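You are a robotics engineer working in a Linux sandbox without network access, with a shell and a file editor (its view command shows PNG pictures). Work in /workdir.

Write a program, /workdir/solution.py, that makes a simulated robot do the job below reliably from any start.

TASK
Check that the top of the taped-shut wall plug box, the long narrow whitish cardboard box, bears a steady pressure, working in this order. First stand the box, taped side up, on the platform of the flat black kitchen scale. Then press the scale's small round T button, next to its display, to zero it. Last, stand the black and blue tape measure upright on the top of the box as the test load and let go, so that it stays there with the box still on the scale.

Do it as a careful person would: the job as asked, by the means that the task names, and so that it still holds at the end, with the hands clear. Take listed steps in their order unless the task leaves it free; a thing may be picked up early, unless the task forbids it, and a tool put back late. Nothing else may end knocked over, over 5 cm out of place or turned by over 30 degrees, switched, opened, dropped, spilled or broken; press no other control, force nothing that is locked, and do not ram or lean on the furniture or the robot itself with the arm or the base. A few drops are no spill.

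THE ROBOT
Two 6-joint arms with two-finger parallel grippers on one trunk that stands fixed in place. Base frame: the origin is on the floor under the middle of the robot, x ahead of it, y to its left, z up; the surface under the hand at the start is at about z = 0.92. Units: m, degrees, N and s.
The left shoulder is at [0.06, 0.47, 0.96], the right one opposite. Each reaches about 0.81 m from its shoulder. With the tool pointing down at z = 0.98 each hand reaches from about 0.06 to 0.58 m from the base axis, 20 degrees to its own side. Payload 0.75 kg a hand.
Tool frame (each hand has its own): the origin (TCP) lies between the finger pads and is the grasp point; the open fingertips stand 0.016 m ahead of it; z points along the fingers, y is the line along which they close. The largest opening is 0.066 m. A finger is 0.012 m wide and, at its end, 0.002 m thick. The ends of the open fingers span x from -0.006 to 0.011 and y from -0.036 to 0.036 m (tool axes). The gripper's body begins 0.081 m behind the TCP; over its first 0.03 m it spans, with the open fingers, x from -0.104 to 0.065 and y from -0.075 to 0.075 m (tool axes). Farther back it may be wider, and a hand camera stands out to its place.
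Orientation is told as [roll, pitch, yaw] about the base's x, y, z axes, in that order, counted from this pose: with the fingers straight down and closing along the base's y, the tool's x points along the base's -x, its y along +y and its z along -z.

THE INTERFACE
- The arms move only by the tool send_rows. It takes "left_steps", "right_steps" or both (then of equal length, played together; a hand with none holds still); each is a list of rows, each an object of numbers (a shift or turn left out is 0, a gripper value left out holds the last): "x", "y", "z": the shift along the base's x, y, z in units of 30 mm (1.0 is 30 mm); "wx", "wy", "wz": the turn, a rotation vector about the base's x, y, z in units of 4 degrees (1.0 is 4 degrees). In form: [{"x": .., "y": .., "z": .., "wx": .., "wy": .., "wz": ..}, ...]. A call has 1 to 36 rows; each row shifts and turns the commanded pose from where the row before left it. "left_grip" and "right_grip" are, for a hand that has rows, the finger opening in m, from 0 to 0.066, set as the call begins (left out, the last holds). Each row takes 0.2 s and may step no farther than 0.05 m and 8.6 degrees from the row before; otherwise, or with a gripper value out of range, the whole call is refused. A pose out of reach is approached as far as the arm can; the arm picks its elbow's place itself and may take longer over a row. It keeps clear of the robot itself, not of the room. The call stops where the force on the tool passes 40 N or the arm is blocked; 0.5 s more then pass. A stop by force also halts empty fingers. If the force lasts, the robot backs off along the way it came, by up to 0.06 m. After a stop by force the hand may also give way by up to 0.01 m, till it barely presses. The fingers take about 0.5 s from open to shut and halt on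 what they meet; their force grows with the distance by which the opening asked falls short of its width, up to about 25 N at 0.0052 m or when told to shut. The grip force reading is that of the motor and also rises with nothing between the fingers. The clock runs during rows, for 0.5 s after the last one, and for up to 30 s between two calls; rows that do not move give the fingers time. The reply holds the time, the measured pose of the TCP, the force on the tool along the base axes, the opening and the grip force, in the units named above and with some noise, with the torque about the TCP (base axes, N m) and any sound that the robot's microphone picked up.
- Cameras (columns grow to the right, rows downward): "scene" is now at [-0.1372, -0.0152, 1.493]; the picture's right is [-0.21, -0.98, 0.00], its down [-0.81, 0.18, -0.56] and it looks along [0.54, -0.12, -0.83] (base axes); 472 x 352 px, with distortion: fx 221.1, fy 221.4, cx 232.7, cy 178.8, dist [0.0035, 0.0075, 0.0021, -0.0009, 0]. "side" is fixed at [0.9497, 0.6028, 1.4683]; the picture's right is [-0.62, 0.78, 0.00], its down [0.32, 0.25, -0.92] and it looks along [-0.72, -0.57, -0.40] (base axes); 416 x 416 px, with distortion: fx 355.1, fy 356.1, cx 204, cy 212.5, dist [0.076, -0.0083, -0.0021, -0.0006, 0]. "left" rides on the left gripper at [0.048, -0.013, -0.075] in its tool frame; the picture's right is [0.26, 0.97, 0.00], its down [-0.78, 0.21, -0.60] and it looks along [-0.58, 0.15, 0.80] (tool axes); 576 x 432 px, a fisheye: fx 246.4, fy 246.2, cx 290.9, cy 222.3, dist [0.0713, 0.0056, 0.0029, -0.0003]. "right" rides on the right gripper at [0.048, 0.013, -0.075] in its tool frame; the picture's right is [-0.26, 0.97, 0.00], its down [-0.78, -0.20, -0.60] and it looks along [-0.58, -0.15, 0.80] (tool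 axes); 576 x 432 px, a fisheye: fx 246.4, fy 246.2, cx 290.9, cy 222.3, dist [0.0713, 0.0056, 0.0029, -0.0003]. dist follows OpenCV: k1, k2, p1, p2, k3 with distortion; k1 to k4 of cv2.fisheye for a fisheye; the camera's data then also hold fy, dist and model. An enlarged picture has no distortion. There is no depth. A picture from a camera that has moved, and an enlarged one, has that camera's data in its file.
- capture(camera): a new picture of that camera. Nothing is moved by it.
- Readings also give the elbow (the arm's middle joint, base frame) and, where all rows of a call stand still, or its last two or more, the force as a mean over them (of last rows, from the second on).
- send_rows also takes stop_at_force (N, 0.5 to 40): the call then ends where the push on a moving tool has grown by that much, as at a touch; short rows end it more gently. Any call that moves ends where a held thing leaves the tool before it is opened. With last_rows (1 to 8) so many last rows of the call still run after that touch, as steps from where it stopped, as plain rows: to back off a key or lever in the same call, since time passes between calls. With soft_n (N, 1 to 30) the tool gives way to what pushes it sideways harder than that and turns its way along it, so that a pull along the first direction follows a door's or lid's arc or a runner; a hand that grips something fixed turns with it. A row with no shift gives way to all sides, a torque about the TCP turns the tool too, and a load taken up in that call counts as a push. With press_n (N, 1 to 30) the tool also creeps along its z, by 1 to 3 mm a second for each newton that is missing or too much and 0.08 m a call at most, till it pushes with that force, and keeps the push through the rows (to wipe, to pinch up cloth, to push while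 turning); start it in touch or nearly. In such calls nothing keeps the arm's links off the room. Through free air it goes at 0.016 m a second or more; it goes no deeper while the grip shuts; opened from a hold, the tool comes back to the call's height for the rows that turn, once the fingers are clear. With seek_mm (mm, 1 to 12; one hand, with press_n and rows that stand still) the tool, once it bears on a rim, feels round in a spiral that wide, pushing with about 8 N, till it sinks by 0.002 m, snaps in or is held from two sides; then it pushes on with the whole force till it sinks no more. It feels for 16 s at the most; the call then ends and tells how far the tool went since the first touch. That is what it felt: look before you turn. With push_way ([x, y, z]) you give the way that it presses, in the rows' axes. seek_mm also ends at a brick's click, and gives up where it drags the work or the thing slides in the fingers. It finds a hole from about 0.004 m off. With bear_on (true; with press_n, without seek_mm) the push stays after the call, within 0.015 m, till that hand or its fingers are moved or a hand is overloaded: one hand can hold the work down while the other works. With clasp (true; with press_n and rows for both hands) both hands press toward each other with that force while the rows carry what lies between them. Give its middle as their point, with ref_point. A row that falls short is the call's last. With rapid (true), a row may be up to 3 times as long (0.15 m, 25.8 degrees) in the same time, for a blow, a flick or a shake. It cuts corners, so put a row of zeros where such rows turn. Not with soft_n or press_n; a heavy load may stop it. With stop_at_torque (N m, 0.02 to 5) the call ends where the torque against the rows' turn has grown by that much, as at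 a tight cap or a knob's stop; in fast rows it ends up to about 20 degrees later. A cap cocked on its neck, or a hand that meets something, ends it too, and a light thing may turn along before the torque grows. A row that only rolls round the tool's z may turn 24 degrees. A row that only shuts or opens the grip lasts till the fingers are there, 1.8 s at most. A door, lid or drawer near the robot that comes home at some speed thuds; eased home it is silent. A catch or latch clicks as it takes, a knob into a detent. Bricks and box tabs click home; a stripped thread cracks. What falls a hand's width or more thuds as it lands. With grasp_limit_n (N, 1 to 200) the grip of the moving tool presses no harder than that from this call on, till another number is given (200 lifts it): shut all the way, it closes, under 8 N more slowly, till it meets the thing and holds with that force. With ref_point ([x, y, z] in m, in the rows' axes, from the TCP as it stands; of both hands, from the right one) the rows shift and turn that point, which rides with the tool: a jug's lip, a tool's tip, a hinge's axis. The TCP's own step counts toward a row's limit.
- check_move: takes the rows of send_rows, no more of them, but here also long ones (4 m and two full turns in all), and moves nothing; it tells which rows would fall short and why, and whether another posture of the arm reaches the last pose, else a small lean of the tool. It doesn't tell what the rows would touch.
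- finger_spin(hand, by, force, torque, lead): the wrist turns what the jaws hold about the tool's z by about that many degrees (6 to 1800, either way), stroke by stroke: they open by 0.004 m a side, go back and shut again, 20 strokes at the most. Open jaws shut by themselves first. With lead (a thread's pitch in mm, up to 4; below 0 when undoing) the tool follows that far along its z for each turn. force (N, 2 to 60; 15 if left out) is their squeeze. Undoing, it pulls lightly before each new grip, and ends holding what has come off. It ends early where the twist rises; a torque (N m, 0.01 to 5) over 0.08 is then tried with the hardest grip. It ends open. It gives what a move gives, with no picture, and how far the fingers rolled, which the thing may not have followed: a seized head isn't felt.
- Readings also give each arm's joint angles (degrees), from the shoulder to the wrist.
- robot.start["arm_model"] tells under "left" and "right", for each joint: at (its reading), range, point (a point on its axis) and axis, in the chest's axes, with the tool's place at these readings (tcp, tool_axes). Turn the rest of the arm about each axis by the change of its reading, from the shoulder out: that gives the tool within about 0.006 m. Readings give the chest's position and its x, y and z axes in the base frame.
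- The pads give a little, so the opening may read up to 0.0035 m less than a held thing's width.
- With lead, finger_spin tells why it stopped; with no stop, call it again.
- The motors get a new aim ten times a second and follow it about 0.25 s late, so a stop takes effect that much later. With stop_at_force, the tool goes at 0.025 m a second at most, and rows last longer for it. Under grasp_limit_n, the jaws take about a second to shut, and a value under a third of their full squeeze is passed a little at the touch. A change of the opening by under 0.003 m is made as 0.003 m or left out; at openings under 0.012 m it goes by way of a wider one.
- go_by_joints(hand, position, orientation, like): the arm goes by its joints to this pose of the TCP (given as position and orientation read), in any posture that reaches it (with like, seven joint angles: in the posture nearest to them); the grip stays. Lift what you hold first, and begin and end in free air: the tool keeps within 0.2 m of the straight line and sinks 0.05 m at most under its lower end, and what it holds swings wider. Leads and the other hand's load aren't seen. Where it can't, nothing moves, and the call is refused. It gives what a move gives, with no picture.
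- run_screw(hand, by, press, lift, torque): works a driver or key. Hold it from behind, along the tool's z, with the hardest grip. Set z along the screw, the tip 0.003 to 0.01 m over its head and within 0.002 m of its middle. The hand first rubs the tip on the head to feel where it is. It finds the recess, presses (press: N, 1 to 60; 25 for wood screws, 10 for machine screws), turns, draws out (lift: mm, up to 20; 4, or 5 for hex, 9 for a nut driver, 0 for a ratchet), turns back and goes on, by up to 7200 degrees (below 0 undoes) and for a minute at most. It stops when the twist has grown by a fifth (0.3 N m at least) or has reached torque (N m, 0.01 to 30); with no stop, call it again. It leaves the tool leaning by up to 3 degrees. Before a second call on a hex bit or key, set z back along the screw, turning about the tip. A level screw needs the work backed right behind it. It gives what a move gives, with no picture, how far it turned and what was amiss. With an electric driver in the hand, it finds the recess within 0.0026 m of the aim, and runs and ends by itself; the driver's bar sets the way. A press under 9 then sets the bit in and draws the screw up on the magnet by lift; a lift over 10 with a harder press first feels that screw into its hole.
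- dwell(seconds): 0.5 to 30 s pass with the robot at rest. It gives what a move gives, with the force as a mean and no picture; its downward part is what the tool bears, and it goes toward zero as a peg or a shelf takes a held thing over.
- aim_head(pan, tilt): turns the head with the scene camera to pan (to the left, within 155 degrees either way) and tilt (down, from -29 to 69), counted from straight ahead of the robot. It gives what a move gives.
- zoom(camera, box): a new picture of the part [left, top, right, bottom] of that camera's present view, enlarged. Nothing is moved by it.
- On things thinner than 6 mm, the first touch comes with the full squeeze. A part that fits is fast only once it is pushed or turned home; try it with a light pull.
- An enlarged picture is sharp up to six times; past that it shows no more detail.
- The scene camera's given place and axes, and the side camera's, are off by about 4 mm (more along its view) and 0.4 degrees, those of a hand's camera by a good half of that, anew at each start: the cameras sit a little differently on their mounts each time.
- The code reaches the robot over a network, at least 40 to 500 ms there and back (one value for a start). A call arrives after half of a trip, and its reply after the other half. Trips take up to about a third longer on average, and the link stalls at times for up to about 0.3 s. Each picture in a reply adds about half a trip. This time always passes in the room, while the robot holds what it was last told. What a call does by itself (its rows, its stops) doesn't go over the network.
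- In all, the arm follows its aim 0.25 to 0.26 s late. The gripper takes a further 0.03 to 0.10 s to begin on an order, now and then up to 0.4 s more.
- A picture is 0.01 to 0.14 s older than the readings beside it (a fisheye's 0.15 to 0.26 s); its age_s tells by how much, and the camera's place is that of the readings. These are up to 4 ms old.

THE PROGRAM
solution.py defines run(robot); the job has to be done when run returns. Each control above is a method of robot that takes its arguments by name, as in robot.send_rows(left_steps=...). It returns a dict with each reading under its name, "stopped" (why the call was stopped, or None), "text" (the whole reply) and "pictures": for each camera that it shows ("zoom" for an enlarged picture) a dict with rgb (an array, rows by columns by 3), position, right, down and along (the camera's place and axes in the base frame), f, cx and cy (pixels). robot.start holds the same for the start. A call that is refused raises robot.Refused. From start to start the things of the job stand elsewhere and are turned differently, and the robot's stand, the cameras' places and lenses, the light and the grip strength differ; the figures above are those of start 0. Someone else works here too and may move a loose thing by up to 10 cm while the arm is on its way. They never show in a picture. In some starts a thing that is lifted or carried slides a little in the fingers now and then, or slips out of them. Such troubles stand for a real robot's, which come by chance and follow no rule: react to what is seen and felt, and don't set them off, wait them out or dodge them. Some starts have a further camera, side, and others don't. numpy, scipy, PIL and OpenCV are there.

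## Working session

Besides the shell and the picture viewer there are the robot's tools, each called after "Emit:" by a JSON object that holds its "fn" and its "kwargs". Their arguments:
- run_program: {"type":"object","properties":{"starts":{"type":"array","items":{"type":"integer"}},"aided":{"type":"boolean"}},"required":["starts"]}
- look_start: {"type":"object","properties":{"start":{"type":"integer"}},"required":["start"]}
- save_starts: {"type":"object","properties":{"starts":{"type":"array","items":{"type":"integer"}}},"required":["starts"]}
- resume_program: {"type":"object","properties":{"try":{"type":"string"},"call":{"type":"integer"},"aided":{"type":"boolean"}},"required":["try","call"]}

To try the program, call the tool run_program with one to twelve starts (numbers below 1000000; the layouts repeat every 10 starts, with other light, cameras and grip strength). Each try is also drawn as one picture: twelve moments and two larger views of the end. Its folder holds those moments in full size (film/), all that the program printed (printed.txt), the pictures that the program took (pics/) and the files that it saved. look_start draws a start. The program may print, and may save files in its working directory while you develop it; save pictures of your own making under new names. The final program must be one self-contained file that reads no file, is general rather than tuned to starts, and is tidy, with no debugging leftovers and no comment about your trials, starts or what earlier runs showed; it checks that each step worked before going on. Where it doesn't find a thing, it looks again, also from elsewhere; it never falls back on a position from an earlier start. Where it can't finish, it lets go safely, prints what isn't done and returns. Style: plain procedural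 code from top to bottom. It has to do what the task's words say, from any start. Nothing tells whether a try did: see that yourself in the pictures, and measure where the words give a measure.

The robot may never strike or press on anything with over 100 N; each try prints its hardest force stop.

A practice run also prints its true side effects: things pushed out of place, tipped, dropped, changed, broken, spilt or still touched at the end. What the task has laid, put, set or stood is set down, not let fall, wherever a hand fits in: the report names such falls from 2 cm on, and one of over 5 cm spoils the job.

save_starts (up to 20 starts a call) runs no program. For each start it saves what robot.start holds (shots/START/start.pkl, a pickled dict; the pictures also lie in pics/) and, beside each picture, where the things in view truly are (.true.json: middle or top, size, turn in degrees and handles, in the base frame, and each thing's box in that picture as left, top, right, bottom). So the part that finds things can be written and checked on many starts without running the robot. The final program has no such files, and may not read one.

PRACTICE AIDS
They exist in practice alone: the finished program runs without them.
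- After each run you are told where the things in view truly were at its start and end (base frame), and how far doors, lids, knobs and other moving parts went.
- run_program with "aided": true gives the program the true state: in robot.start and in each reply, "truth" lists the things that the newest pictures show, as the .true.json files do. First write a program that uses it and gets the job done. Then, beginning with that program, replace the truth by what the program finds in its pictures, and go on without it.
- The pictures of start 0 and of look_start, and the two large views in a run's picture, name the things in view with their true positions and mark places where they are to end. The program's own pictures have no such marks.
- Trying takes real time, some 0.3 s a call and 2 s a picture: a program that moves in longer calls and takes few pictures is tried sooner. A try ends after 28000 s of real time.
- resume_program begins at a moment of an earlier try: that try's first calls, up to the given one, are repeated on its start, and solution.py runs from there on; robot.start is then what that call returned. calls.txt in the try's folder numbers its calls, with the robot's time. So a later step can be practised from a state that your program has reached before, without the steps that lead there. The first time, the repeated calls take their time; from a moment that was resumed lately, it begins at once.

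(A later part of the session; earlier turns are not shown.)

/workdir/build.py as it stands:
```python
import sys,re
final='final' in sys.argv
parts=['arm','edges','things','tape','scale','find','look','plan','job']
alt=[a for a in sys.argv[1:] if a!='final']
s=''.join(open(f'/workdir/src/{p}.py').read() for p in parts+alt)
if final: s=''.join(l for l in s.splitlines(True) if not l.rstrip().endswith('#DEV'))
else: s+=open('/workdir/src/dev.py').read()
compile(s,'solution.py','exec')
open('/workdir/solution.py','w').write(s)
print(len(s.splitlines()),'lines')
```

```bash
cd /workdir && cat src/tape.py src/scale.py src/find.py src/look.py
```

```text
def blueness(pic):
    """How much each pixel has of the tape measure's royal blue; greener blues count as none."""
    rgb = np.log(cv2.GaussianBlur(pic["rgb"].astype(np.float32), (0, 0), 0.7) + 12)
    green, blue = (rgb[..., k] - rgb[..., 0] - np.median(rgb[..., k] - rgb[..., 0]) for k in (1, 2))
    return np.clip((blue - 0.2) / 0.25, 0, 1) * np.clip((0.42 * blue - green + 0.03) / 0.04, 0, 1)


def slab(outline, low, high):
    return np.array([[x, y, z] for x, z in outline for y in (low, high)])


def oval(x, z, long, short, lean=0.0, count=28):
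    a = np.linspace(0, 2 * np.pi, count, endpoint=False)
    c, s = np.cos(np.radians(lean)), np.sin(np.radians(lean))
    return np.c_[long * np.cos(a), short * np.sin(a)] @ [[c, s], [-s, c]] + [x, z]


def oblong(x, z, long, short):
    return [[x + a * long, z + b * short] for a in (-1, 1) for b in (-1, 1)]


def disc(side):
    rim, face = oval(-0.002, -0.001, 0.0267, 0.0267), oval(-0.002, -0.001, 0.0252, 0.0252)
    return np.r_[slab(rim, 0.016 * side, 0.0176 * side), slab(face, 0.0192 * side, 0.0192 * side)]


TAPE_PARTS = {
    "body": slab(np.r_[oval(-0.002, -0.001, 0.033, 0.033), [[-0.0355, -0.0335], [0.0355, -0.0335], [0.0345, -0.01]]],
                 -0.016, 0.016),
    "label disc": disc(-1),
    "clip disc": disc(1),
    "label": slab(oblong(-0.002, -0.001, 0.0195, 0.0115), -0.0192, -0.0192),
    "clip": slab(oblong(-0.002, -0.001, 0.011, 0.0235), 0.019, 0.0198),
    "lock": np.r_[slab(oval(0.0213, 0.0259, 0.0095, 0.0028, -35, 12), -0.0036, 0.0036),
                  slab(oval(0.0213, 0.0259, 0.0057, 0.0017, -35, 12), -0.0072, 0.0072)]}


def draw_tape(pic, pose, corner, size, shrink):
    """The blue that the tape measure shows in this pose, painted from back to front."""
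    eye = (pic["position"] - pose[0]) @ pose[1]
    back, front = (["clip disc", "clip"], ["label disc", "label"])[::1 if eye[1] < 0 else -1]
    lock = TAPE_PARTS["lock"].mean(axis=0)
    order = back[::-1] + (["body", "lock"] if (eye - lock) @ lock > 0 else ["lock", "body"]) + front
    canvas = np.zeros((size * 3, size * 3), np.uint8)
    for name in order:
        uv = ((project(pic, placed(pose, TAPE_PARTS[name])) - corner) / shrink * 3 + 1) * 16
        hull = cv2.convexHull(np.clip(uv, -1e5, 1e5).astype(np.int32))
        cv2.fillConvexPoly(canvas, hull, 255 if name.endswith(("disc", "lock")) else 0, cv2.LINE_8, 4)
    return cv2.resize(canvas, (size, size), interpolation=cv2.INTER_AREA).astype(np.float32) / 255


def tape_window(pic, pose, size):
    blue = blueness(pic)
    half = 0.075 * pic["f"] / np.linalg.norm(pose[0] - pic["position"])
    shrink, corner = 2 * half / size, project(pic, pose[0]) - half
    grid = np.stack(np.meshgrid(np.arange(size), np.arange(size)), axis=-1) * shrink + corner
    return sample(cv2.GaussianBlur(blue, (0, 0), 0.3 * shrink), grid), sample(np.ones_like(blue), grid), corner, shrink


def slid_onto_blue(pic, pose, window, reach):
    """The pose shifted across the view to where its blue pattern matches best."""
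    seen, valid, corner, shrink = window
    drawn = cv2.GaussianBlur(draw_tape(pic, pose, corner, len(seen), shrink), (0, 0), 1.5)
    n = int(reach * len(seen) / 0.15)
    match = cv2.matchTemplate(np.pad(seen, n), drawn, cv2.TM_CCORR)
    v, u = np.unravel_index(match.argmax(), match.shape)
    slope = (project(pic, pose[0] + 0.001 * np.eye(3)) - project(pic, pose[0])).T / 0.001
    return np.r_[np.linalg.pinv(slope) @ np.array([u - n, v - n]) * shrink, 0, 0, 0]


def fit_tape(pic, starts, spread, size=120):
    """The pose near one of the starts that best explains the blue in the picture, and how well it does."""
    window = seen, valid, corner, shrink = tape_window(pic, starts[0], size)
    probe = spread_of(0.0006, 0.0006, 1.2, 1.2)
    fits = [(0, pose, slid_onto_blue(pic, pose, window, k * spread[0] + 0.004)) for pose in starts for k in (1, 3)]
    for blur in (3, 1.8, 1):
        def misfit(pose, x):
            gap = draw_tape(pic, shifted(pose, x), corner, size, shrink) * valid - seen
            return np.r_[cv2.GaussianBlur(gap, (0, 0), blur)[::2, ::2].ravel() * blur, 0.7 * x / spread]

        for k, (_, pose, x) in enumerate(fits):
            r = misfit(pose, x)
            for _ in range(7):
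                J = np.array([misfit(pose, x + d) - misfit(pose, x - d) for d in np.diag(probe)]).T / 2
                step = np.linalg.lstsq(J, -r, rcond=None)[0] * probe
                r2, x2 = min(((misfit(pose, x + a * step), x + a * step) for a in (2, 1, 0.4)), key=lambda t: t[0] @ t[0])
                if r2 @ r2 > r @ r - 0.05:
                    break
                r, x = r2, x2
            fits[k] = (r @ r, pose, x)
        fits = sorted(fits, key=lambda fit: fit[0])[:max(1, len(fits) // 3)]
    pose = shifted(*fits[0][1:])
    drawn = cv2.GaussianBlur(draw_tape(pic, pose, corner, size, shrink) * valid, (0, 0), 1)
    outline = cv2.convexHull(((project(pic, placed(pose, TAPE_PARTS["body"] * [1.1, 1.5, 1.1])) - corner) / shrink).astype(np.int32))
    seen = cv2.GaussianBlur(seen * cv2.fillConvexPoly(np.zeros_like(seen), outline, 1), (0, 0), 1)
    return pose, float((drawn * seen).sum() / np.sqrt(np.square(drawn).sum() * np.square(seen).sum() + 1e-6))


DISPLAY = np.array([-0.0865, 0.0, 0.0])
BUTTON = np.array([-0.086, -0.0553, 0.003])
PAN = np.array([0.018, 0.0, 0.0])


def frame_of(centre, long, short):
    ring = [centre + [a * long, b * short, 0] for a, b in ((-1, -1), (1, -1), (1, 1), (-1, 1))]
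    return [(ring[i - 1], ring[i]) for i in range(4)]


def panel_edges(pose=None, eye=None):
    """The display's frame and the letter T on the button, in the frame of the scale's top."""
    letter = [(BUTTON + a, BUTTON + b) for a, b in (
        ([0.0045, -0.004, 0], [0.0045, 0.004, 0]), ([-0.005, -0.001, 0], [0.003, -0.001, 0]),
        ([0.003, 0.001, 0], [-0.005, 0.001, 0]))]
    return dotted(frame_of(DISPLAY, 0.0125, 0.0305) + letter, 0.003, 6)


def scale_edges(pose=None, eye=None):
    rim = [([-0.09, -0.085, -0.002], [0.09, -0.085, -0.002]), ([0.11, -0.065, -0.001], [0.11, 0.065, -0.001]),
           ([0.09, 0.085, -0.002], [-0.09, 0.085, -0.002])]
    return dotted(frame_of(DISPLAY, 0.0125, 0.0305) + [edge[::-1] for edge in rim], 0.006, 8)


def fit_scale(pic, pose, spread):
    return fit_edges(pic, without_print(whiteness(pic), 5), pose, scale_edges, spread, (6, 5, 4, 3, 2, 2, 1.5, 1))


def fit_panel(pic, pose, spread):
    return fit_edges(pic, whiteness(pic), pose, panel_edges, spread, (12, 10, 8, 6, 4, 3, 2, 2, 1.5, 1.5, 1, 1))


def display_text(pic, scale):
    """'zero' or 'load' as the display shows, or None where it can't be read."""
    grid = np.stack(np.meshgrid(np.linspace(0.0105, -0.0105, 43), np.linspace(0.0285, -0.0285, 115), [0.0], indexing="ij"), -1)
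    grey = sample(pic["rgb"][..., 1].astype(np.float32), project(pic, placed(scale, DISPLAY + grid[:, :, 0])))
    paper = without_print(grey, 15)
    if paper.min() < 0.45 * paper.max():
        return None
    ink = grey < 0.62 * paper
    labels, count = ndimage.label(ink.sum(axis=0) >= 3)
    glyphs = [ink[:, part[0]] for part in ndimage.find_objects(labels)]
    if not glyphs or not 40 < ink.sum() < 0.5 * ink.size:
        return None
    holes, count = ndimage.label(ndimage.binary_fill_holes(glyphs[0]) & ~glyphs[0])
    tall = [part[0].stop - part[0].start for part in ndimage.find_objects(holes)]
    span = np.ptp(np.flatnonzero(labels))
    return "zero" if span < 68 and max(tall, default=0) >= 16 else "load"


def upright(x, y, z, yaw):
    return np.array([x, y, z], float), turn("z", yaw)


def yaw_of(pose):
    return np.degrees(np.arctan2(pose[1][1, 0], pose[1][0, 0]))


def bench_grid(z, step):
    return np.stack(np.meshgrid(np.arange(0.2, 0.7, step), np.arange(-0.6, 0.6, step), [z], indexing="ij"), -1)[:, :, 0]


def strongest(places, value, count, apart):
    """The indices of the highest values whose places lie apart."""
    value, best = value.copy(), []
    while len(best) < count and value.max() > -np.inf:
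        best.append(int(value.argmax()))
        value[np.linalg.norm(places - places[best[-1]], axis=1) < apart] = -np.inf
    return best


def box_guesses(pic):
    layer = without_print(whiteness(pic), 3)
    slope, grid = slopes(layer, 2.0), bench_grid(BENCH + BOX[2] / 2, 0.008)
    bright = sample(layer, project(pic, grid))
    places, poses, value = grid[bright > np.median(bright) + 0.25], [], []
    cells = np.round(places[:, :2] / 0.08)
    for cell in np.unique(cells, axis=0):
        near = places[(cells == cell).all(axis=1)]
        for yaw in range(0, 180, 8):
            edges = box_edges((near.mean(axis=0), turn("z", yaw)), pic["position"])
            score = edge_score(pic, slope, (near, turn("z", yaw)), (edges[0][::3], edges[1][::3]), 0.6).mean(axis=1)
            poses.append((near[score.argmax()], turn("z", yaw)))
            value.append(score.max())
    return [poses[k] for k in strongest(np.array([p[0] for p in poses]), np.array(value), 3, 0.06)] if poses else []


def scale_guesses(pic):
    layer = whiteness(pic)
    grid = bench_grid(BENCH + SCALE_HEIGHT, 0.004)
    view = sample(layer, project(pic, grid))
    spot = cv2.GaussianBlur(view, (0, 0), 2.5) - ndimage.percentile_filter(view, 70, size=21)
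    slope, poses, value = slopes(without_print(layer, 3), 1.2), [], []
    for k in strongest(grid.reshape(-1, 3), spot.ravel(), 12, 0.04):
        near = grid.reshape(-1, 3)[k] + np.mgrid[-0.012:0.0121:0.004, -0.012:0.0121:0.004, 0:1].reshape(3, -1).T
        for yaw in range(0, 360, 5):
            R = turn("z", yaw)
            score = edge_score(pic, slope, (near - R @ DISPLAY, R), scale_edges(), 0.5).mean(axis=1)
            poses.append((near[score.argmax()] - R @ DISPLAY, R))
            value.append(score.max())
    return [poses[k] for k in strongest(np.array([p[0] for p in poses]), np.array(value), 3, 0.04)]


def tape_guesses(pic):
    grid = bench_grid(BENCH + 0.04, 0.004)
    blue = cv2.GaussianBlur(sample(blueness(pic), project(pic, grid)), (0, 0), 5).ravel()
    places = grid.reshape(-1, 3)
    spots = [places[k] for k in strongest(places, blue, 7, 0.07) if blue[k] > 0.004]
    return [upright(x, y, BENCH + 0.0335, 0) for x, y, _ in sorted(spots, key=lambda spot: spot[0])]


def close_up(robot, point, radius):
    scene = state["scene"]
    height, width = scene["rgb"].shape[:2]
    half = min(radius * scene["f"] / np.linalg.norm(point - scene["position"]), height / 2 - 1) * np.array([width / height, 1])
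    middle = np.clip(project(scene, point), half, [width, height] - half)
    return robot.zoom(camera="scene", box=np.r_[middle - half, middle + half].round().astype(int).tolist())["pictures"]["zoom"]


def hand_view(robot, hand):
    """A picture from the hand, its camera placed as the fingers in it show."""
    state["reply"] = robot.dwell(seconds=0.5)
    tool = read_pose(hand)
    pic = in_frame(robot.capture(camera=hand)["pictures"][hand], tool)
    fingers = state.get((hand, "fingers"), (ORIGIN, 0))
    if fingers[1] < 0.8 and state["reply"][hand + "_grip_width"] > 0.0655:
        fingers = state[hand, "fingers"] = max(fingers, fit_fingers(pic), key=lambda fit: fit[1])
        dev("fingers", hand, fingers[0][0] * 1e3, fingers[1])  #DEV
    return in_frame(in_frame(pic, fingers[0]), inverse(tool))


def check_box(robot, guess):
    pic = close_up(robot, guess[0], 0.15)
    for spread, least in ((spread_of(0.012, 0.006, 0.6, 6), 0.7), (spread_of(0.014, 0.01, 5, 8), 0.85)):
        pose, share = fit_box(pic, guess, spread)
        dev("box", pose, share)  #DEV
        if share > least:
            return pose
    return None


def check_scale(robot, guess):
    pose, share = fit_scale(close_up(robot, guess[0], 0.14), guess, spread_of(0.008, 0.006, 0.5, 4))
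    dev("scale", pose, share)  #DEV
    return pose if share > 0.6 else None


def check_panel(robot, guess):
    pose, share = fit_panel(close_up(robot, placed(guess, DISPLAY[None])[0], 0.09), guess, spread_of(0.01, 0.003, 0.3, 3))
    dev("panel", pose, share)  #DEV
    return pose if share > 0.7 else None


def check_tape(robot, guess):
    starts = [(guess[0], turn("z", yaw)) for yaw in range(0, 360, 20)]
    pose, match = fit_tape(close_up(robot, guess[0], 0.09), starts, spread_of(0.012, 0.005, 0.6, 12))
    dev("tape", pose, match)  #DEV
    return pose if match > 0.85 else None


def find(robot, guesses_of, check, expected=None):
    for pan, tilt in ((0, 45), (22, 50), (-22, 50), (0, 38)):
        if state.get("head") != (pan, tilt):
            state["head"], state["reply"] = (pan, tilt), robot.aim_head(pan=pan, tilt=tilt)
        state["scene"] = robot.capture(camera="scene")["pictures"]["scene"]
        for guess in ([expected] if expected else []) + guesses_of(state["scene"]):
            pose = check(robot, guess)
            if pose:
                return pose
    return None


def read_display(robot, scale):
    pic = close_up(robot, placed(scale, DISPLAY[None])[0], 0.09)
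    pose, share = fit_edges(pic, whiteness(pic), scale, panel_edges, spread_of(0.004, 0.002, 0.3, 1), (6, 4, 3, 2, 1))
    return display_text(pic, pose) if share > 0.6 else None


def aligned(pose, like):
    """The pose or its half turn, whichever points the way of the other."""
    return pose if pose[1][:, 0] @ like[1][:, 0] > 0 else (pose[0], pose[1] @ turn("z", 180))


def seen_from_hand(robot, hand, kind, guess, spread, in_front=None):
    """Where the thing is in the frame of this hand's readings, or None."""
    pic = hand_view(robot, hand)
    if kind == "tape":
        pose, share = fit_tape(pic, [guess, (guess[0], guess[1] @ turn("z", 180))], spread)
    elif kind == "box":
        pose, share = fit_box(pic, guess, spread, in_front)
    else:
        pose, share = fit_panel(pic, guess, spread)
    dev("hand sees", kind, pose, share, true(kind))  #DEV
    keep(kind, pic, guess, spread, pose, share, in_front)  #DEV
    return aligned(pose, guess) if share > (0.5 if kind == "scale" else 0.65) else None
```

```bash
cd /workdir && cat src/plan.py src/job.py src/dev.py; cat t15.py
```

```text
HALF = {"box": BOX / 2, "tape": np.array([0.036, 0.020, 0.0335])}
GRASP = {"box": np.array([-0.032, 0.0, 0.023]), "tape": np.array([-0.004, 0.0, 0.010])}
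TILTS = {"box": range(25, 56, 5), "tape": range(25, 61, 5)}
GRIPPER = np.array([[0, 0.036, 0.016], [0, -0.036, 0.016], [0.065, 0, -0.085], [0, 0.08, -0.085], [0, -0.08, -0.085],
                    [-0.104, 0, -0.09], [0.04, 0, -0.14], [0.04, 0, -0.2]])
CORNERS = np.mgrid[-1:2, -1:2:2, -1:2:2].reshape(3, -1).T
HOVER = {"box": 0.03, "tape": 0.04}


def strain(hand, pose):
    """How near the pose is to the arm's limits; over 1 is out of bounds."""
    (_, upper, _, roll, bend, twist), reach = joints_for(hand, *pose)
    return max((reach - 0.5) / 0.085, (0.3 - reach) / 0.1, (40 - bend) / 28, (bend - 90) / 28,
               (abs(roll) - 100) / 60, (abs(twist) - 100) / 60, (upper - 110) / 40, 0)


def level(pose, height):
    return upright(*pose[0][:2], height, yaw_of(pose))


def gap(points, kind, pose):
    """The least distance from the points to a thing."""
    return np.linalg.norm(np.maximum(np.abs((points - pose[0]) @ pose[1]) - HALF[kind], 0), axis=1).min()


def standoff(thing, hold, back, up):
    """The tool's pose behind and above its place on the thing."""
    p, R = chained(thing, hold)
    return p - back * np.cross(R[:, 1], UP) + up * UP, R


def best_plan(kind, start, landings, others):
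    """The hand, hold and route that take the thing to one of the landings with the least strain, or None.

    A landing is the tool's azimuth there, the thing's middle, and the point from which it is brought in."""
    plans = []
    for hand, end, tilt, lift in product(SIDE, (0, 180), TILTS[kind], (0.04, 0.095)):
        hold = turn("z", end) @ GRASP[kind], tool_axes(end, tilt)
        reaching = [standoff(start, hold, back, up) for back, up in ((0.04, 0.13), (0.02, 0.06), (0, 0))]
        for azimuth, middle, entry in landings:
            goal = middle, turn("z", azimuth - end)
            height = max(middle[2] + HOVER[kind], start[0][2] + lift)
            route = [raised(start, lift), (np.r_[entry[:2], height], goal[1]), raised(goal, HOVER[kind])]
            worst = max(strain(hand, pose) for pose in reaching + [chained(route[-1], hold)])
            if worst < 1:
                way = route[:1] + line(*route[:2], 0.05)
                worst = max([worst] + [strain(hand, chained(pose, hold)) for pose in way + line(*route[1:], 0.05)])
                swept = np.concatenate([placed(pose, GRIPPER) for pose in reaching + [chained(pose, hold) for pose in way]]
                                       + [placed(pose, CORNERS * HALF[kind]) for pose in way])
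                if worst < 1 and all(gap(swept, *other) > 0.025 for other in others):
                    plans.append((max(worst, 0.6) + 0.016 * tilt + 8 * lift, hand, hold, route, goal))
    return min(plans, key=lambda plan: plan[0])[1:] if plans else None


def landings_on_scale(scale):
    """Across the platform, so that the display and the button stay free."""
    middle = chained(scale, (PAN + BOX[2] / 2 * UP, ORIGIN[1]))[0]
    azimuths = yaw_of(scale) + np.array([-75, -70, -60, -50, 75, 85, 95])
    return [(a, middle - 0.013 * heading(a), middle - 0.22 * heading(a) - 0.03 * scale[1][:, 0]) for a in azimuths]


def landings_on_box(box):
    middle = box[0] + (BOX[2] / 2 + HALF["tape"][2]) * UP
    front = -np.sign(box[1][0, 1]) * box[1][:, 1]
    return [(a, middle, middle - 0.08 * heading(a) + 0.10 * front) for a in range(-90, 91, 10)]


def plan_move(kind, start, landings, others):
    """A plan to the landings, or else to a free spot on the bench from which a hand can take it there."""
    plan = best_plan(kind, start, landings, others)
    for y, azimuth in product((0.0, 0.08, -0.08), (0, 30, -30)):
        spot = upright(0.335 - HALF[kind][0] / 4, y, BENCH + HALF[kind][2], azimuth)
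        if not plan and best_plan(kind, spot, landings, others):
            plan = best_plan(kind, start, [(a, spot[0], spot[0]) for a in (azimuth, azimuth + 180)], others)
    return plan


WIDTH = {"box": (0.054, 0.063), "tape": (0.029, 0.044)}
LOOKS = {"box": ((0.055, 0.11), (0.03, 0.075), (0.012, 0.050)), "tape": ((0.05, 0.09), (0.03, 0.05), (0.02, 0.035))}
SQUEEZE = {"box": 16, "tape": 24}
FINGERTIP = np.array([0.0083, 0.0, 0.0175])
WIDE, NARROW = spread_of(0.014, 0.012, 3, 3), spread_of(0.003, 0.003, 1, 1)
IN_FINGERS = np.r_[0.012, 0.012, 0.012, np.radians([2, 6, 3])]


def holding(hand, kind):
    return WIDTH[kind][0] < state["reply"][hand + "_grip_width"] < WIDTH[kind][1]


def shift_hand(robot, hand, by, step=0.012):
    return play(robot, hand, line(state[hand], (state[hand][0] + by, state[hand][1]), step))


def withdraw(robot, hand):
    """Open the fingers, draw them clear and take the arm out of the view."""
    grip(robot, hand, 0.066)
    shift_hand(robot, hand, 0.08 * UP - 0.04 * np.cross(state[hand][1][:, 1], UP))
    park(robot, hand)


def take(robot, hand, kind, pose, hold):
    """Home in on the thing with the hand's camera and grip it; gives the hold as it came out, or None."""
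    play(robot, hand, swing(hand, state[hand], standoff(pose, hold, 0.04, 0.15)))
    looks = LOOKS[kind]
    for count, (back, up) in enumerate(looks + looks[-1:] * 5):
        nudge(robot, hand, standoff(pose, hold, back, up))
        pose = seen_from_hand(robot, hand, kind, pose, NARROW if count else WIDE)
        if pose is None:
            return None
        aside = (standoff(pose, hold, back, up)[0] - read_pose(hand)[0]) @ pose[1][:, 1]
        dev("off", (standoff(pose, hold, back, up)[0] - read_pose(hand)[0]) @ pose[1] * 1e3)  #DEV
        if count >= len(looks) - 1 and abs(aside) < (0.0012 if kind == "box" else 0.003):
            break
    for share in (0.8, 0.62, 0.42, 0.2, 0, 0):
        goal = standoff(pose, hold, share * back, share * up)
        for _ in range(2):
            nudge(robot, hand, goal)
            dev("in", (goal[0] - read_pose(hand)[0]) @ pose[1] * 1e3, true(kind))  #DEV
            if read_pose(hand)[0][2] - goal[0][2] < 0.008:
                break
        else:
            return None
    p, R = read_pose(hand)
    hold = (p - pose[0]) @ pose[1] * [1, 0, 1], turn("z", -yaw_of(pose)) @ R
    grip(robot, hand, 0.0, 7, grasp_limit_n=SQUEEZE[kind])
    dev("grip", state["reply"][hand + "_grip_width"], state["reply"][hand + "_grasp_force"], hold, true(kind))  #DEV
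    return hold if holding(hand, kind) else None


def held_box(robot, hand, hold):
    """Where the scene camera sees the box in the fingers, about which it may have swung down, or None."""
    p, R = read_pose(hand)
    p = p - state["bias"]
    pic, fits = close_up(robot, chained((p, R), inverse(hold))[0], 0.17), []
    for droop in (0, 14, 28, 42):
        guess = chained((p, R @ turn("y", droop)), inverse(hold))
        pose, share = fit_box(in_frame(pic, guess), ORIGIN, IN_FINGERS, (placed((p, R), GRIPPER) - guess[0]) @ guess[1])
        fits.append((share - 0.004 * droop, share, chained(guess, pose)))
        if share > 0.8:
            break
    _, share, pose = max(fits, key=lambda fit: fit[0])
    dev("held", pose, [round(float(f[1]), 2) for f in fits], true("box"))  #DEV
    keep("held", pic, (p, R), hold, pose, share)  #DEV
    return pose if share > 0.65 else None


def level_box(robot, hand, hold):
    """Look at the held box; if it hangs, rock it level on its low edge and lift it again. True if it hung."""
    limit, lag = 10, read_pose(hand)[0][2] - state[hand][0][2]
    for count in range(12):
        box = held_box(robot, hand, hold)
        if box is None:
            break
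        grasp, far = chained(box, hold)[0], -np.sign(hold[0][0])
        edge = placed(box, BOX[None] * [far / 2, 0, -0.5])[0]
        droop = -np.degrees(np.arcsin(far * box[1][2, 0]))
        state["bias"] = read_pose(hand)[0] - grasp
        state["sag"] = max(grasp[2] - edge[2] - hold[0][2] - BOX[2] / 2, 0)
        if droop < limit or read_pose(hand)[0][2] - state[hand][0][2] > lag + 0.025:
            break
        limit = 4
        arc = spin(-far * np.radians(min(droop, 8)) * box[1][:, 1])
        if not shift_hand(robot, hand, edge + arc @ (grasp - edge) - grasp, 0.006) or not holding(hand, "box"):
            break
    if count:
        shift_hand(robot, hand, 0.035 * UP, 0.008)
    return count > 0


def carry(robot, hand, kind, hold, pose):
    """Bring the held thing to the pose; false if it doesn't get there in the fingers."""
    p, R = chained(pose, hold)
    for _ in range(4):
        if not holding(hand, kind):
            break
        arrived = settle(robot, hand, (p + state["bias"] + state["sag"] * UP, R), 0.004, 2, 0.015)
        dev("carried", read_pose(hand), state["reply"][hand + "_grip_width"], true(kind))  #DEV
        hung = kind == "box" and holding(hand, kind) and level_box(robot, hand, hold)
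        if arrived and not hung:
            return holding(hand, kind)
    return False


def scale_in_place(robot, scale):
    seen = None if read_display(robot, scale) else find(robot, scale_guesses, check_scale)
    return seen is None or np.linalg.norm((seen[0] - scale[0])[:2]) < 0.015


def aim_at_box(robot, hand, hold, box):
    """Correct the aim by where the hand's camera sees the box past the tape measure; false if the box has gone."""
    tape = placed(chained(read_pose(hand), inverse(hold)), 1.15 * CORNERS * HALF["tape"])
    seen = seen_from_hand(robot, hand, "box", (box[0] + state["bias"], box[1]), WIDE, tape)
    if seen:
        state["bias"] = seen[0] - box[0] + (seen[1][:, 2] - UP) * (BOX[2] / 2 + HALF["tape"][2])
        return True
    seen = find(robot, box_guesses, check_box, box)
    return seen is None or np.linalg.norm((seen[0] - box[0])[:2]) < 0.015


def set_down(robot, hand, scale):
    """Lower in small steps till the scale shows a load or the hand sinks no more."""
    watch = scale is not None and read_display(robot, scale) == "zero"
    heights, patience = [read_pose(hand)[0][2]], 6 if watch else 4
    while len(heights) < 50 and shift_hand(robot, hand, -0.004 * UP):
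        heights.append(read_pose(hand)[0][2])
        dev("down", heights[-1], true("box"), true("tape"))  #DEV
        if watch and read_display(robot, scale) == "load":
            shift_hand(robot, hand, -(0.008 + state["sag"]) * UP, 0.004)
            break
        if len(heights) > patience and heights[-1 - patience] - heights[-1] < 0.006:
            break


def move(robot, kind, start, plan, scale, box):
    """Take the box or the tape measure along the planned route and stand it down; put it back if the way fails."""
    hand, hold, (lifted, entry, hover), goal = plan
    dev("plan", kind, hand, hold, goal)  #DEV
    staging = goal[0][2] < BENCH + HALF[kind][2] + 0.005
    legs = 5 if kind == "box" and not staging else 1
    route = [lifted] + [(p, goal[1]) for p in np.linspace(entry[0], hover[0], legs + 1)]
    hold = take(robot, hand, kind, start, hold)
    if hold:
        state["bias"], state["sag"] = read_pose(hand)[0] - chained(start, hold)[0], 0.0
        for count, pose in enumerate(route):
            going = carry(robot, hand, kind, hold, pose)
            if going and not staging and kind == "box" and count > 0:
                going = scale_in_place(robot, scale)
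            if going and not staging and kind == "tape" and count == 1:
                going = aim_at_box(robot, hand, hold, box)
            if not going:
                goal, staging = start, True
                for pose in route[:min(count, 2)][::-1]:
                    carry(robot, hand, kind, hold, pose)
                break
        carry(robot, hand, kind, hold, raised(goal, 0.015))
        if holding(hand, kind):
            set_down(robot, hand, None if staging else scale)
    withdraw(robot, hand)
    dev("left", true(kind))  #DEV


def press_button(robot, scale, box, depth):
    """Home in on the T button, press it with the shut fingertips and let go; false if it wasn't reached."""
    hand, holds = "right", []
    for azimuth, tilt in product((20, 30, 40), range(15, 51, 5)):
        R = tool_axes(azimuth, tilt)
        hold = BUTTON - 0.002 * heading(azimuth) - R @ FINGERTIP, R
        near = 0.025 - gap(placed(chained(scale, hold), GRIPPER[2:]), "box", box)
        holds.append((max(strain(hand, standoff(scale, hold, 0, 0.02)), 0.7) + 30 * max(near, 0) + 0.003 * azimuth, hold))
    hold = min(holds, key=lambda option: option[0])[1]
    dev("button hold", hold)  #DEV
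    play(robot, hand, swing(hand, state[hand], standoff(scale, hold, 0.05, 0.14)))
    for count, (back, up) in enumerate(((0.04, 0.09), (0.02, 0.05), (0, 0.02), (0, 0.012), (0, 0.006))):
        nudge(robot, hand, standoff(scale, hold, back, up))
        scale = seen_from_hand(robot, hand, "scale", scale, NARROW if count else WIDE)
        if scale is None:
            break
        dev("off", (standoff(scale, hold, back, up)[0] - read_pose(hand)[0]) * 1e3)  #DEV
        if count == 1:
            grip(robot, hand, 0.0)
    else:
        nudge(robot, hand, standoff(scale, hold, 0, 0.002))
        shift_hand(robot, hand, -depth * UP, 0.004)
        dev("press", (read_pose(hand)[0] - chained(scale, hold)[0]) * 1e3, true("scale"))  #DEV
        shift_hand(robot, hand, (depth + 0.04) * UP)
    withdraw(robot, hand)
    return scale is not None


def stands_on(thing, support, reach):
    return np.abs((thing[0] - support[0]) @ support[1])[:2].max() < reach


def work(robot):
    """Look afresh each round and do the first step that is still open; gives what isn't done."""
    scale = box = tape = None
    presses, zeroed, open_step = 0, False, None
    for _ in range(16):
        if scale is None or read_display(robot, scale) is None:
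            scale = find(robot, scale_guesses, check_scale) or (scale and (check_panel(robot, scale) or scale))
        if scale is None:
            return "the scale wasn't found"
        scale = level(scale, BENCH + SCALE_HEIGHT)
        box = find(robot, box_guesses, check_box, box)
        tape = find(robot, tape_guesses, check_tape, tape)
        shown = read_display(robot, scale)
        dev("ROUND", shown, true("box"), true("tape"))  #DEV
        if box is None or tape is None:
            return "the box or the tape measure wasn't found standing"
        pan = chained(scale, (PAN, ORIGIN[1]))
        box = level(box, BENCH + BOX[2] / 2 + SCALE_HEIGHT * stands_on(box, pan, 0.07))
        loaded = tape[0][2] > box[0][2] + 0.04
        tape = level(tape, HALF["tape"][2] + (box[0][2] + BOX[2] / 2 if loaded else BENCH))
        zeroed = zeroed or (presses > 0 and shown == "zero")
        if not stands_on(box, pan, 0.045 if zeroed else 0.03) or gap(placed(scale, BUTTON[None]), "box", box) < 0.02:
            presses, zeroed, open_step = 0, False, "the box isn't on the scale"
            plan = None if loaded else plan_move("box", box, landings_on_scale(scale), [("tape", tape)])
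            if plan is None:
                break
            move(robot, "box", box, plan, scale, None)
            box = plan[3]
        elif not zeroed:
            open_step = "the scale isn't zeroed"
            presses += press_button(robot, scale, box, 0.016 + 0.008 * min(presses, 4))
        elif not loaded:
            open_step = "the tape measure isn't on the box"
            plan = plan_move("tape", tape, landings_on_box(box), [("box", box)])
            if plan is None:
                break
            move(robot, "tape", tape, plan, scale, box)
            tape = plan[3]
        else:
            return None if shown == "load" else "the scale doesn't show the test load"
    return open_step


def run(robot):
    state.clear()
    state.update(reply=robot.start, sag=0.0)
    try:
        for hand in SIDE:
            state[hand] = read_pose(hand)
            park(robot, hand)
        problem = work(robot)
    except robot.Refused as refusal:
        problem = f"a call was refused ({refusal})"
        for hand in SIDE:
            state[hand] = read_pose(hand)
            if holding(hand, "box") or holding(hand, "tape"):
                set_down(robot, hand, None)
            withdraw(robot, hand)
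    print("Not done: " + problem if problem else "Done: the tape measure stands on the box on the zeroed scale.")


import pickle, os
LOG = []
def fmt(a):
    if isinstance(a, tuple) and len(a) == 2 and np.shape(a[1]) == (3, 3):
        e = Rotation.from_matrix(a[1]).as_euler('xyz', degrees=True)
        return f"<{np.round(a[0], 4).tolist()} {np.round(e, 1).tolist()}>"
    if isinstance(a, np.ndarray): return str(np.round(a, 1).tolist())
    if isinstance(a, (float, np.floating)): return f"{a:.4g}"
    return str(a)
def dev(*a):
    with open('log.txt', 'a') as f: f.write(f"[{state.get('n',0)} {state['reply']['time']}] " + ' '.join(map(fmt, a)) + '\n')
class Spy:
    def __init__(s, r): s.r = r; s.start = r.start; s.Refused = r.Refused
    def __getattr__(s, name):
        def call(**k):
            out = getattr(s.r, name)(**k); state['n'] = state.get('n', 0) + 1
            if out.get('truth'): state.setdefault('truth', {}).update({t['name']: t for t in out['truth']})
            LOG.append((state['n'], name, {a: b for a, b in k.items() if 'steps' not in a}, {a: b for a, b in out.items() if a not in ('pictures',)}, {h: state.get(h) for h in SIDE}, {h: state.get((h, 'fingers')) for h in SIDE}))
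            return out
        return call
def true(name):
    t = state.get('truth', {}).get({'box': 'wall plug box', 'tape': 'tape measure', 'scale': 'kitchen scale tare button'}[name])
    if t and name == 'scale': return f"TRUE button {t['centre']} now {t['now']}"
    return t and f"TRUE {t['centre']} yaw {t['yaw']} tilt {t['tilt']} z {t['foot_top_z']}"
KEPT = []
def keep(kind, pic, guess, spread, pose, share, extra=None):
    KEPT.append(dict(n=state.get('n'), kind=kind, pic=pic, guess=guess, spread=spread, pose=pose, share=share, extra=extra, truth=dict(state.get('truth', {})), tool={h: read_pose(h) for h in SIDE}))
_run = run
def run(robot):
    try: _run(Spy(robot))
    finally: pickle.dump(LOG, open('calls.pkl', 'wb')); pickle.dump(KEPT, open('kept.pkl', 'wb'))
from t5 import *
from multiprocessing import Pool
import collections,sys
def free(b,t,s):
    box=upright(*b[:2],0.965,b[2]); tape=upright(*t[:2],0.9535,t[2])
    g=np.mgrid[-1:1.01:0.2,-1:1.01:0.5,0:1].reshape(3,-1).T
    pb,pt=placed(box,g*HALF['box']),placed(tape,g*HALF['tape'])
    for p in (pb,pt):
        if ((abs(p[:,0]-s[0])<0.115)&(abs(p[:,1]-s[1])<0.09)).any() or p[:,0].min()<0.2: return False
        if ((p[:,0]>s[2])&(p[:,1]>s[3]+0.21)&(p[:,1]<s[3]+0.55)).any() or ((p[:,0]>s[2]-0.03)&(p[:,1]<s[3]-0.1)).any(): return False
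    return gap(pt,'box',box)>0.01
def job(seed):
    r=np.random.default_rng(seed); i=seed%10; w=(seed//10)%3
    for _ in range(200):
        l=[list(x) for x in L[i]]; l[2]+=l[2]; a=r.uniform(0,6.283); d=r.uniform(0.05,0.1)
        l[w][0]+=d*np.cos(a); l[w][1]+=d*np.sin(a)
        if w<2: l[w][2]+=r.uniform(-25,25)
        if free(*l): break
    else: return None
    return w,i,np.round(l[w][:3],2).tolist(),solve(l[0],l[1],l[2][:2])
if __name__=='__main__':
    with Pool(2) as P: R=[r for r in P.map(job,range(600)) if r]
    for w in range(3):
        rr=[r for r in R if r[0]==w]; bad=[r for r in rr if 'NONE' in r[3][-1] or 'to [0.3' in r[3][-1]]
        print('btS'[w],len(rr),'bad',len(bad),collections.Counter(len(r[3]) for r in rr))
        for r in bad[:9]: print('   ',r[1],r[2],' | '.join(x[:22] for x in r[3]))
```

```bash
cd /workdir && python3 build.py && cat t5.py && cat odd.py
```

```text
1007 lines
import time
for f in ('arm','edges','things','tape','scale','find','plan'): exec(open(f'/workdir/src/{f}.py').read())
L=[((0.335,0.104,167),(0.3,-0.288,4),(0.53,-0.1)),((0.379,0.318,-15),(0.419,-0.259,104),(0.53,0)),((0.324,0.254,26),(0.352,-0.126,39),(0.53,0)),
((0.449,0.148,-5),(0.325,-0.235,-38),(0.53,0)),((0.301,0.195,-56),(0.307,-0.214,178),(0.53,0)),((0.295,0.211,-118),(0.332,-0.11,178),(0.53,0.1)),
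((0.496,0.339,-96),(0.415,-0.211,-7),(0.58,0.05)),((0.333,0.248,109),(0.434,-0.291,-55),(0.53,0)),((0.377,0.143,-178),(0.439,-0.293,-122),(0.53,-0.1)),((0.303,0.226,-109),(0.358,-0.282,-40),(0.53,0))]
def desc(kind,start,plan):
    if not plan: return 'NONE'
    hand,hold,route,goal=plan
    tilt=np.degrees(np.arccos(-hold[1][2,2]))
    az=lambda P:np.degrees(np.arctan2(*chained(P,hold)[1][1::-1,2]))
    return f"{hand[0]} tilt {tilt:.0f} az {az(start):.0f}->{az(goal):.0f} lift {route[0][0][2]-start[0][2]:.2f} s {strain(hand,chained(start,hold)):.2f} {strain(hand,chained(route[-1],hold)):.2f} to {np.round(goal[0][:2],2)}"
def solve(b,t,s):
    scale=upright(*s,0.938,0); box=upright(*b[:2],0.965,b[2]); tape=upright(*t[:2],0.9535,t[2]); out=[]
    for k in range(2):
        p=plan_move('box',box,landings_on_scale(scale),[('tape',tape)]); out.append('B '+desc('box',box,p))
        if not p: return out
        box=p[3]
        if box[0][2]>0.97: break
    for k in range(2):
        p=plan_move('tape',tape,landings_on_box(box),[('box',box)]); out.append('T '+desc('tape',tape,p))
        if not p: return out
        tape=p[3]
        if tape[0][2]>0.97: break
    return out
if __name__=='__main__':
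    for i,l in enumerate(L):
        t0=time.time(); print(i,' | '.join(solve(*l)),round(time.time()-t0,1))
import sys,glob,re
for d in sorted(glob.glob('/workdir/runs/'+sys.argv[1])):
    L=open(d+'/log.txt').read().splitlines(); seq=[]; odd=[]; mins={}
    for l in L:
        m=re.match(r'\[(\d+) ([\d.]+)\] (.*)',l)
        if not m: continue
        n,t,r=m.groups(); s=re.sub(r'\b0\.(\d)',r'.\1',r.replace(', ',' ').replace('TRUE ','T'))
        if r.startswith('ROUND'): seq.append('|'+r.split()[1][0])
        elif r.startswith('plan'): seq.append(r.split()[1][0].upper()+r.split()[2][0])
        elif r.startswith('button'): seq.append('P')
        elif r.startswith('STOP'): odd.append(f'{n} {s[:70]}')
        elif r.startswith('held'):
            sh=eval(re.search(r'> (\[.*?\])',r).group(1)); e=eval(re.search(r'\] (\[.*?\])>',r).group(1))
            mins['held']=min(mins.get('held',1),max(sh))
            if max(sh)<0.75 or abs(e[1])>7: odd.append(f'{n} {s}')
        elif r.startswith(('hand sees','box','tape','scale','panel')):
            k=r.split(' <')[0].replace('hand sees ','h'); v=float(r.split('> ')[1].split()[0]); mins[k]=min(mins.get(k,1),v)
            if v<{'hscale':0.6,'tape':0.9,'htape':0.8}.get(k,0.75): odd.append(f'{n} {s}')
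        elif r.startswith('fingers'):
            v=float(r.split()[-1]); mins['fing']=min(mins.get('fing',1),v)
        elif r.startswith('carried'):
            w=float(r.split('> ')[1].split()[0])
            if not (0.056<w<0.061 or 0.030<w<0.034): odd.append(f'{n} {s}')
        elif r.startswith('grip'):
            w=float(r.split()[1])
            if not (0.057<w<0.061 or 0.030<w<0.034): odd.append(f'{n} {s}')
    print('==',d.split('/')[-1],''.join(seq),' '.join(f'{k}={v:.2f}' for k,v in mins.items()))
    for o in odd[:int(sys.argv[2]) if len(sys.argv)>2 else 14]: print('   ',o[:190])
```

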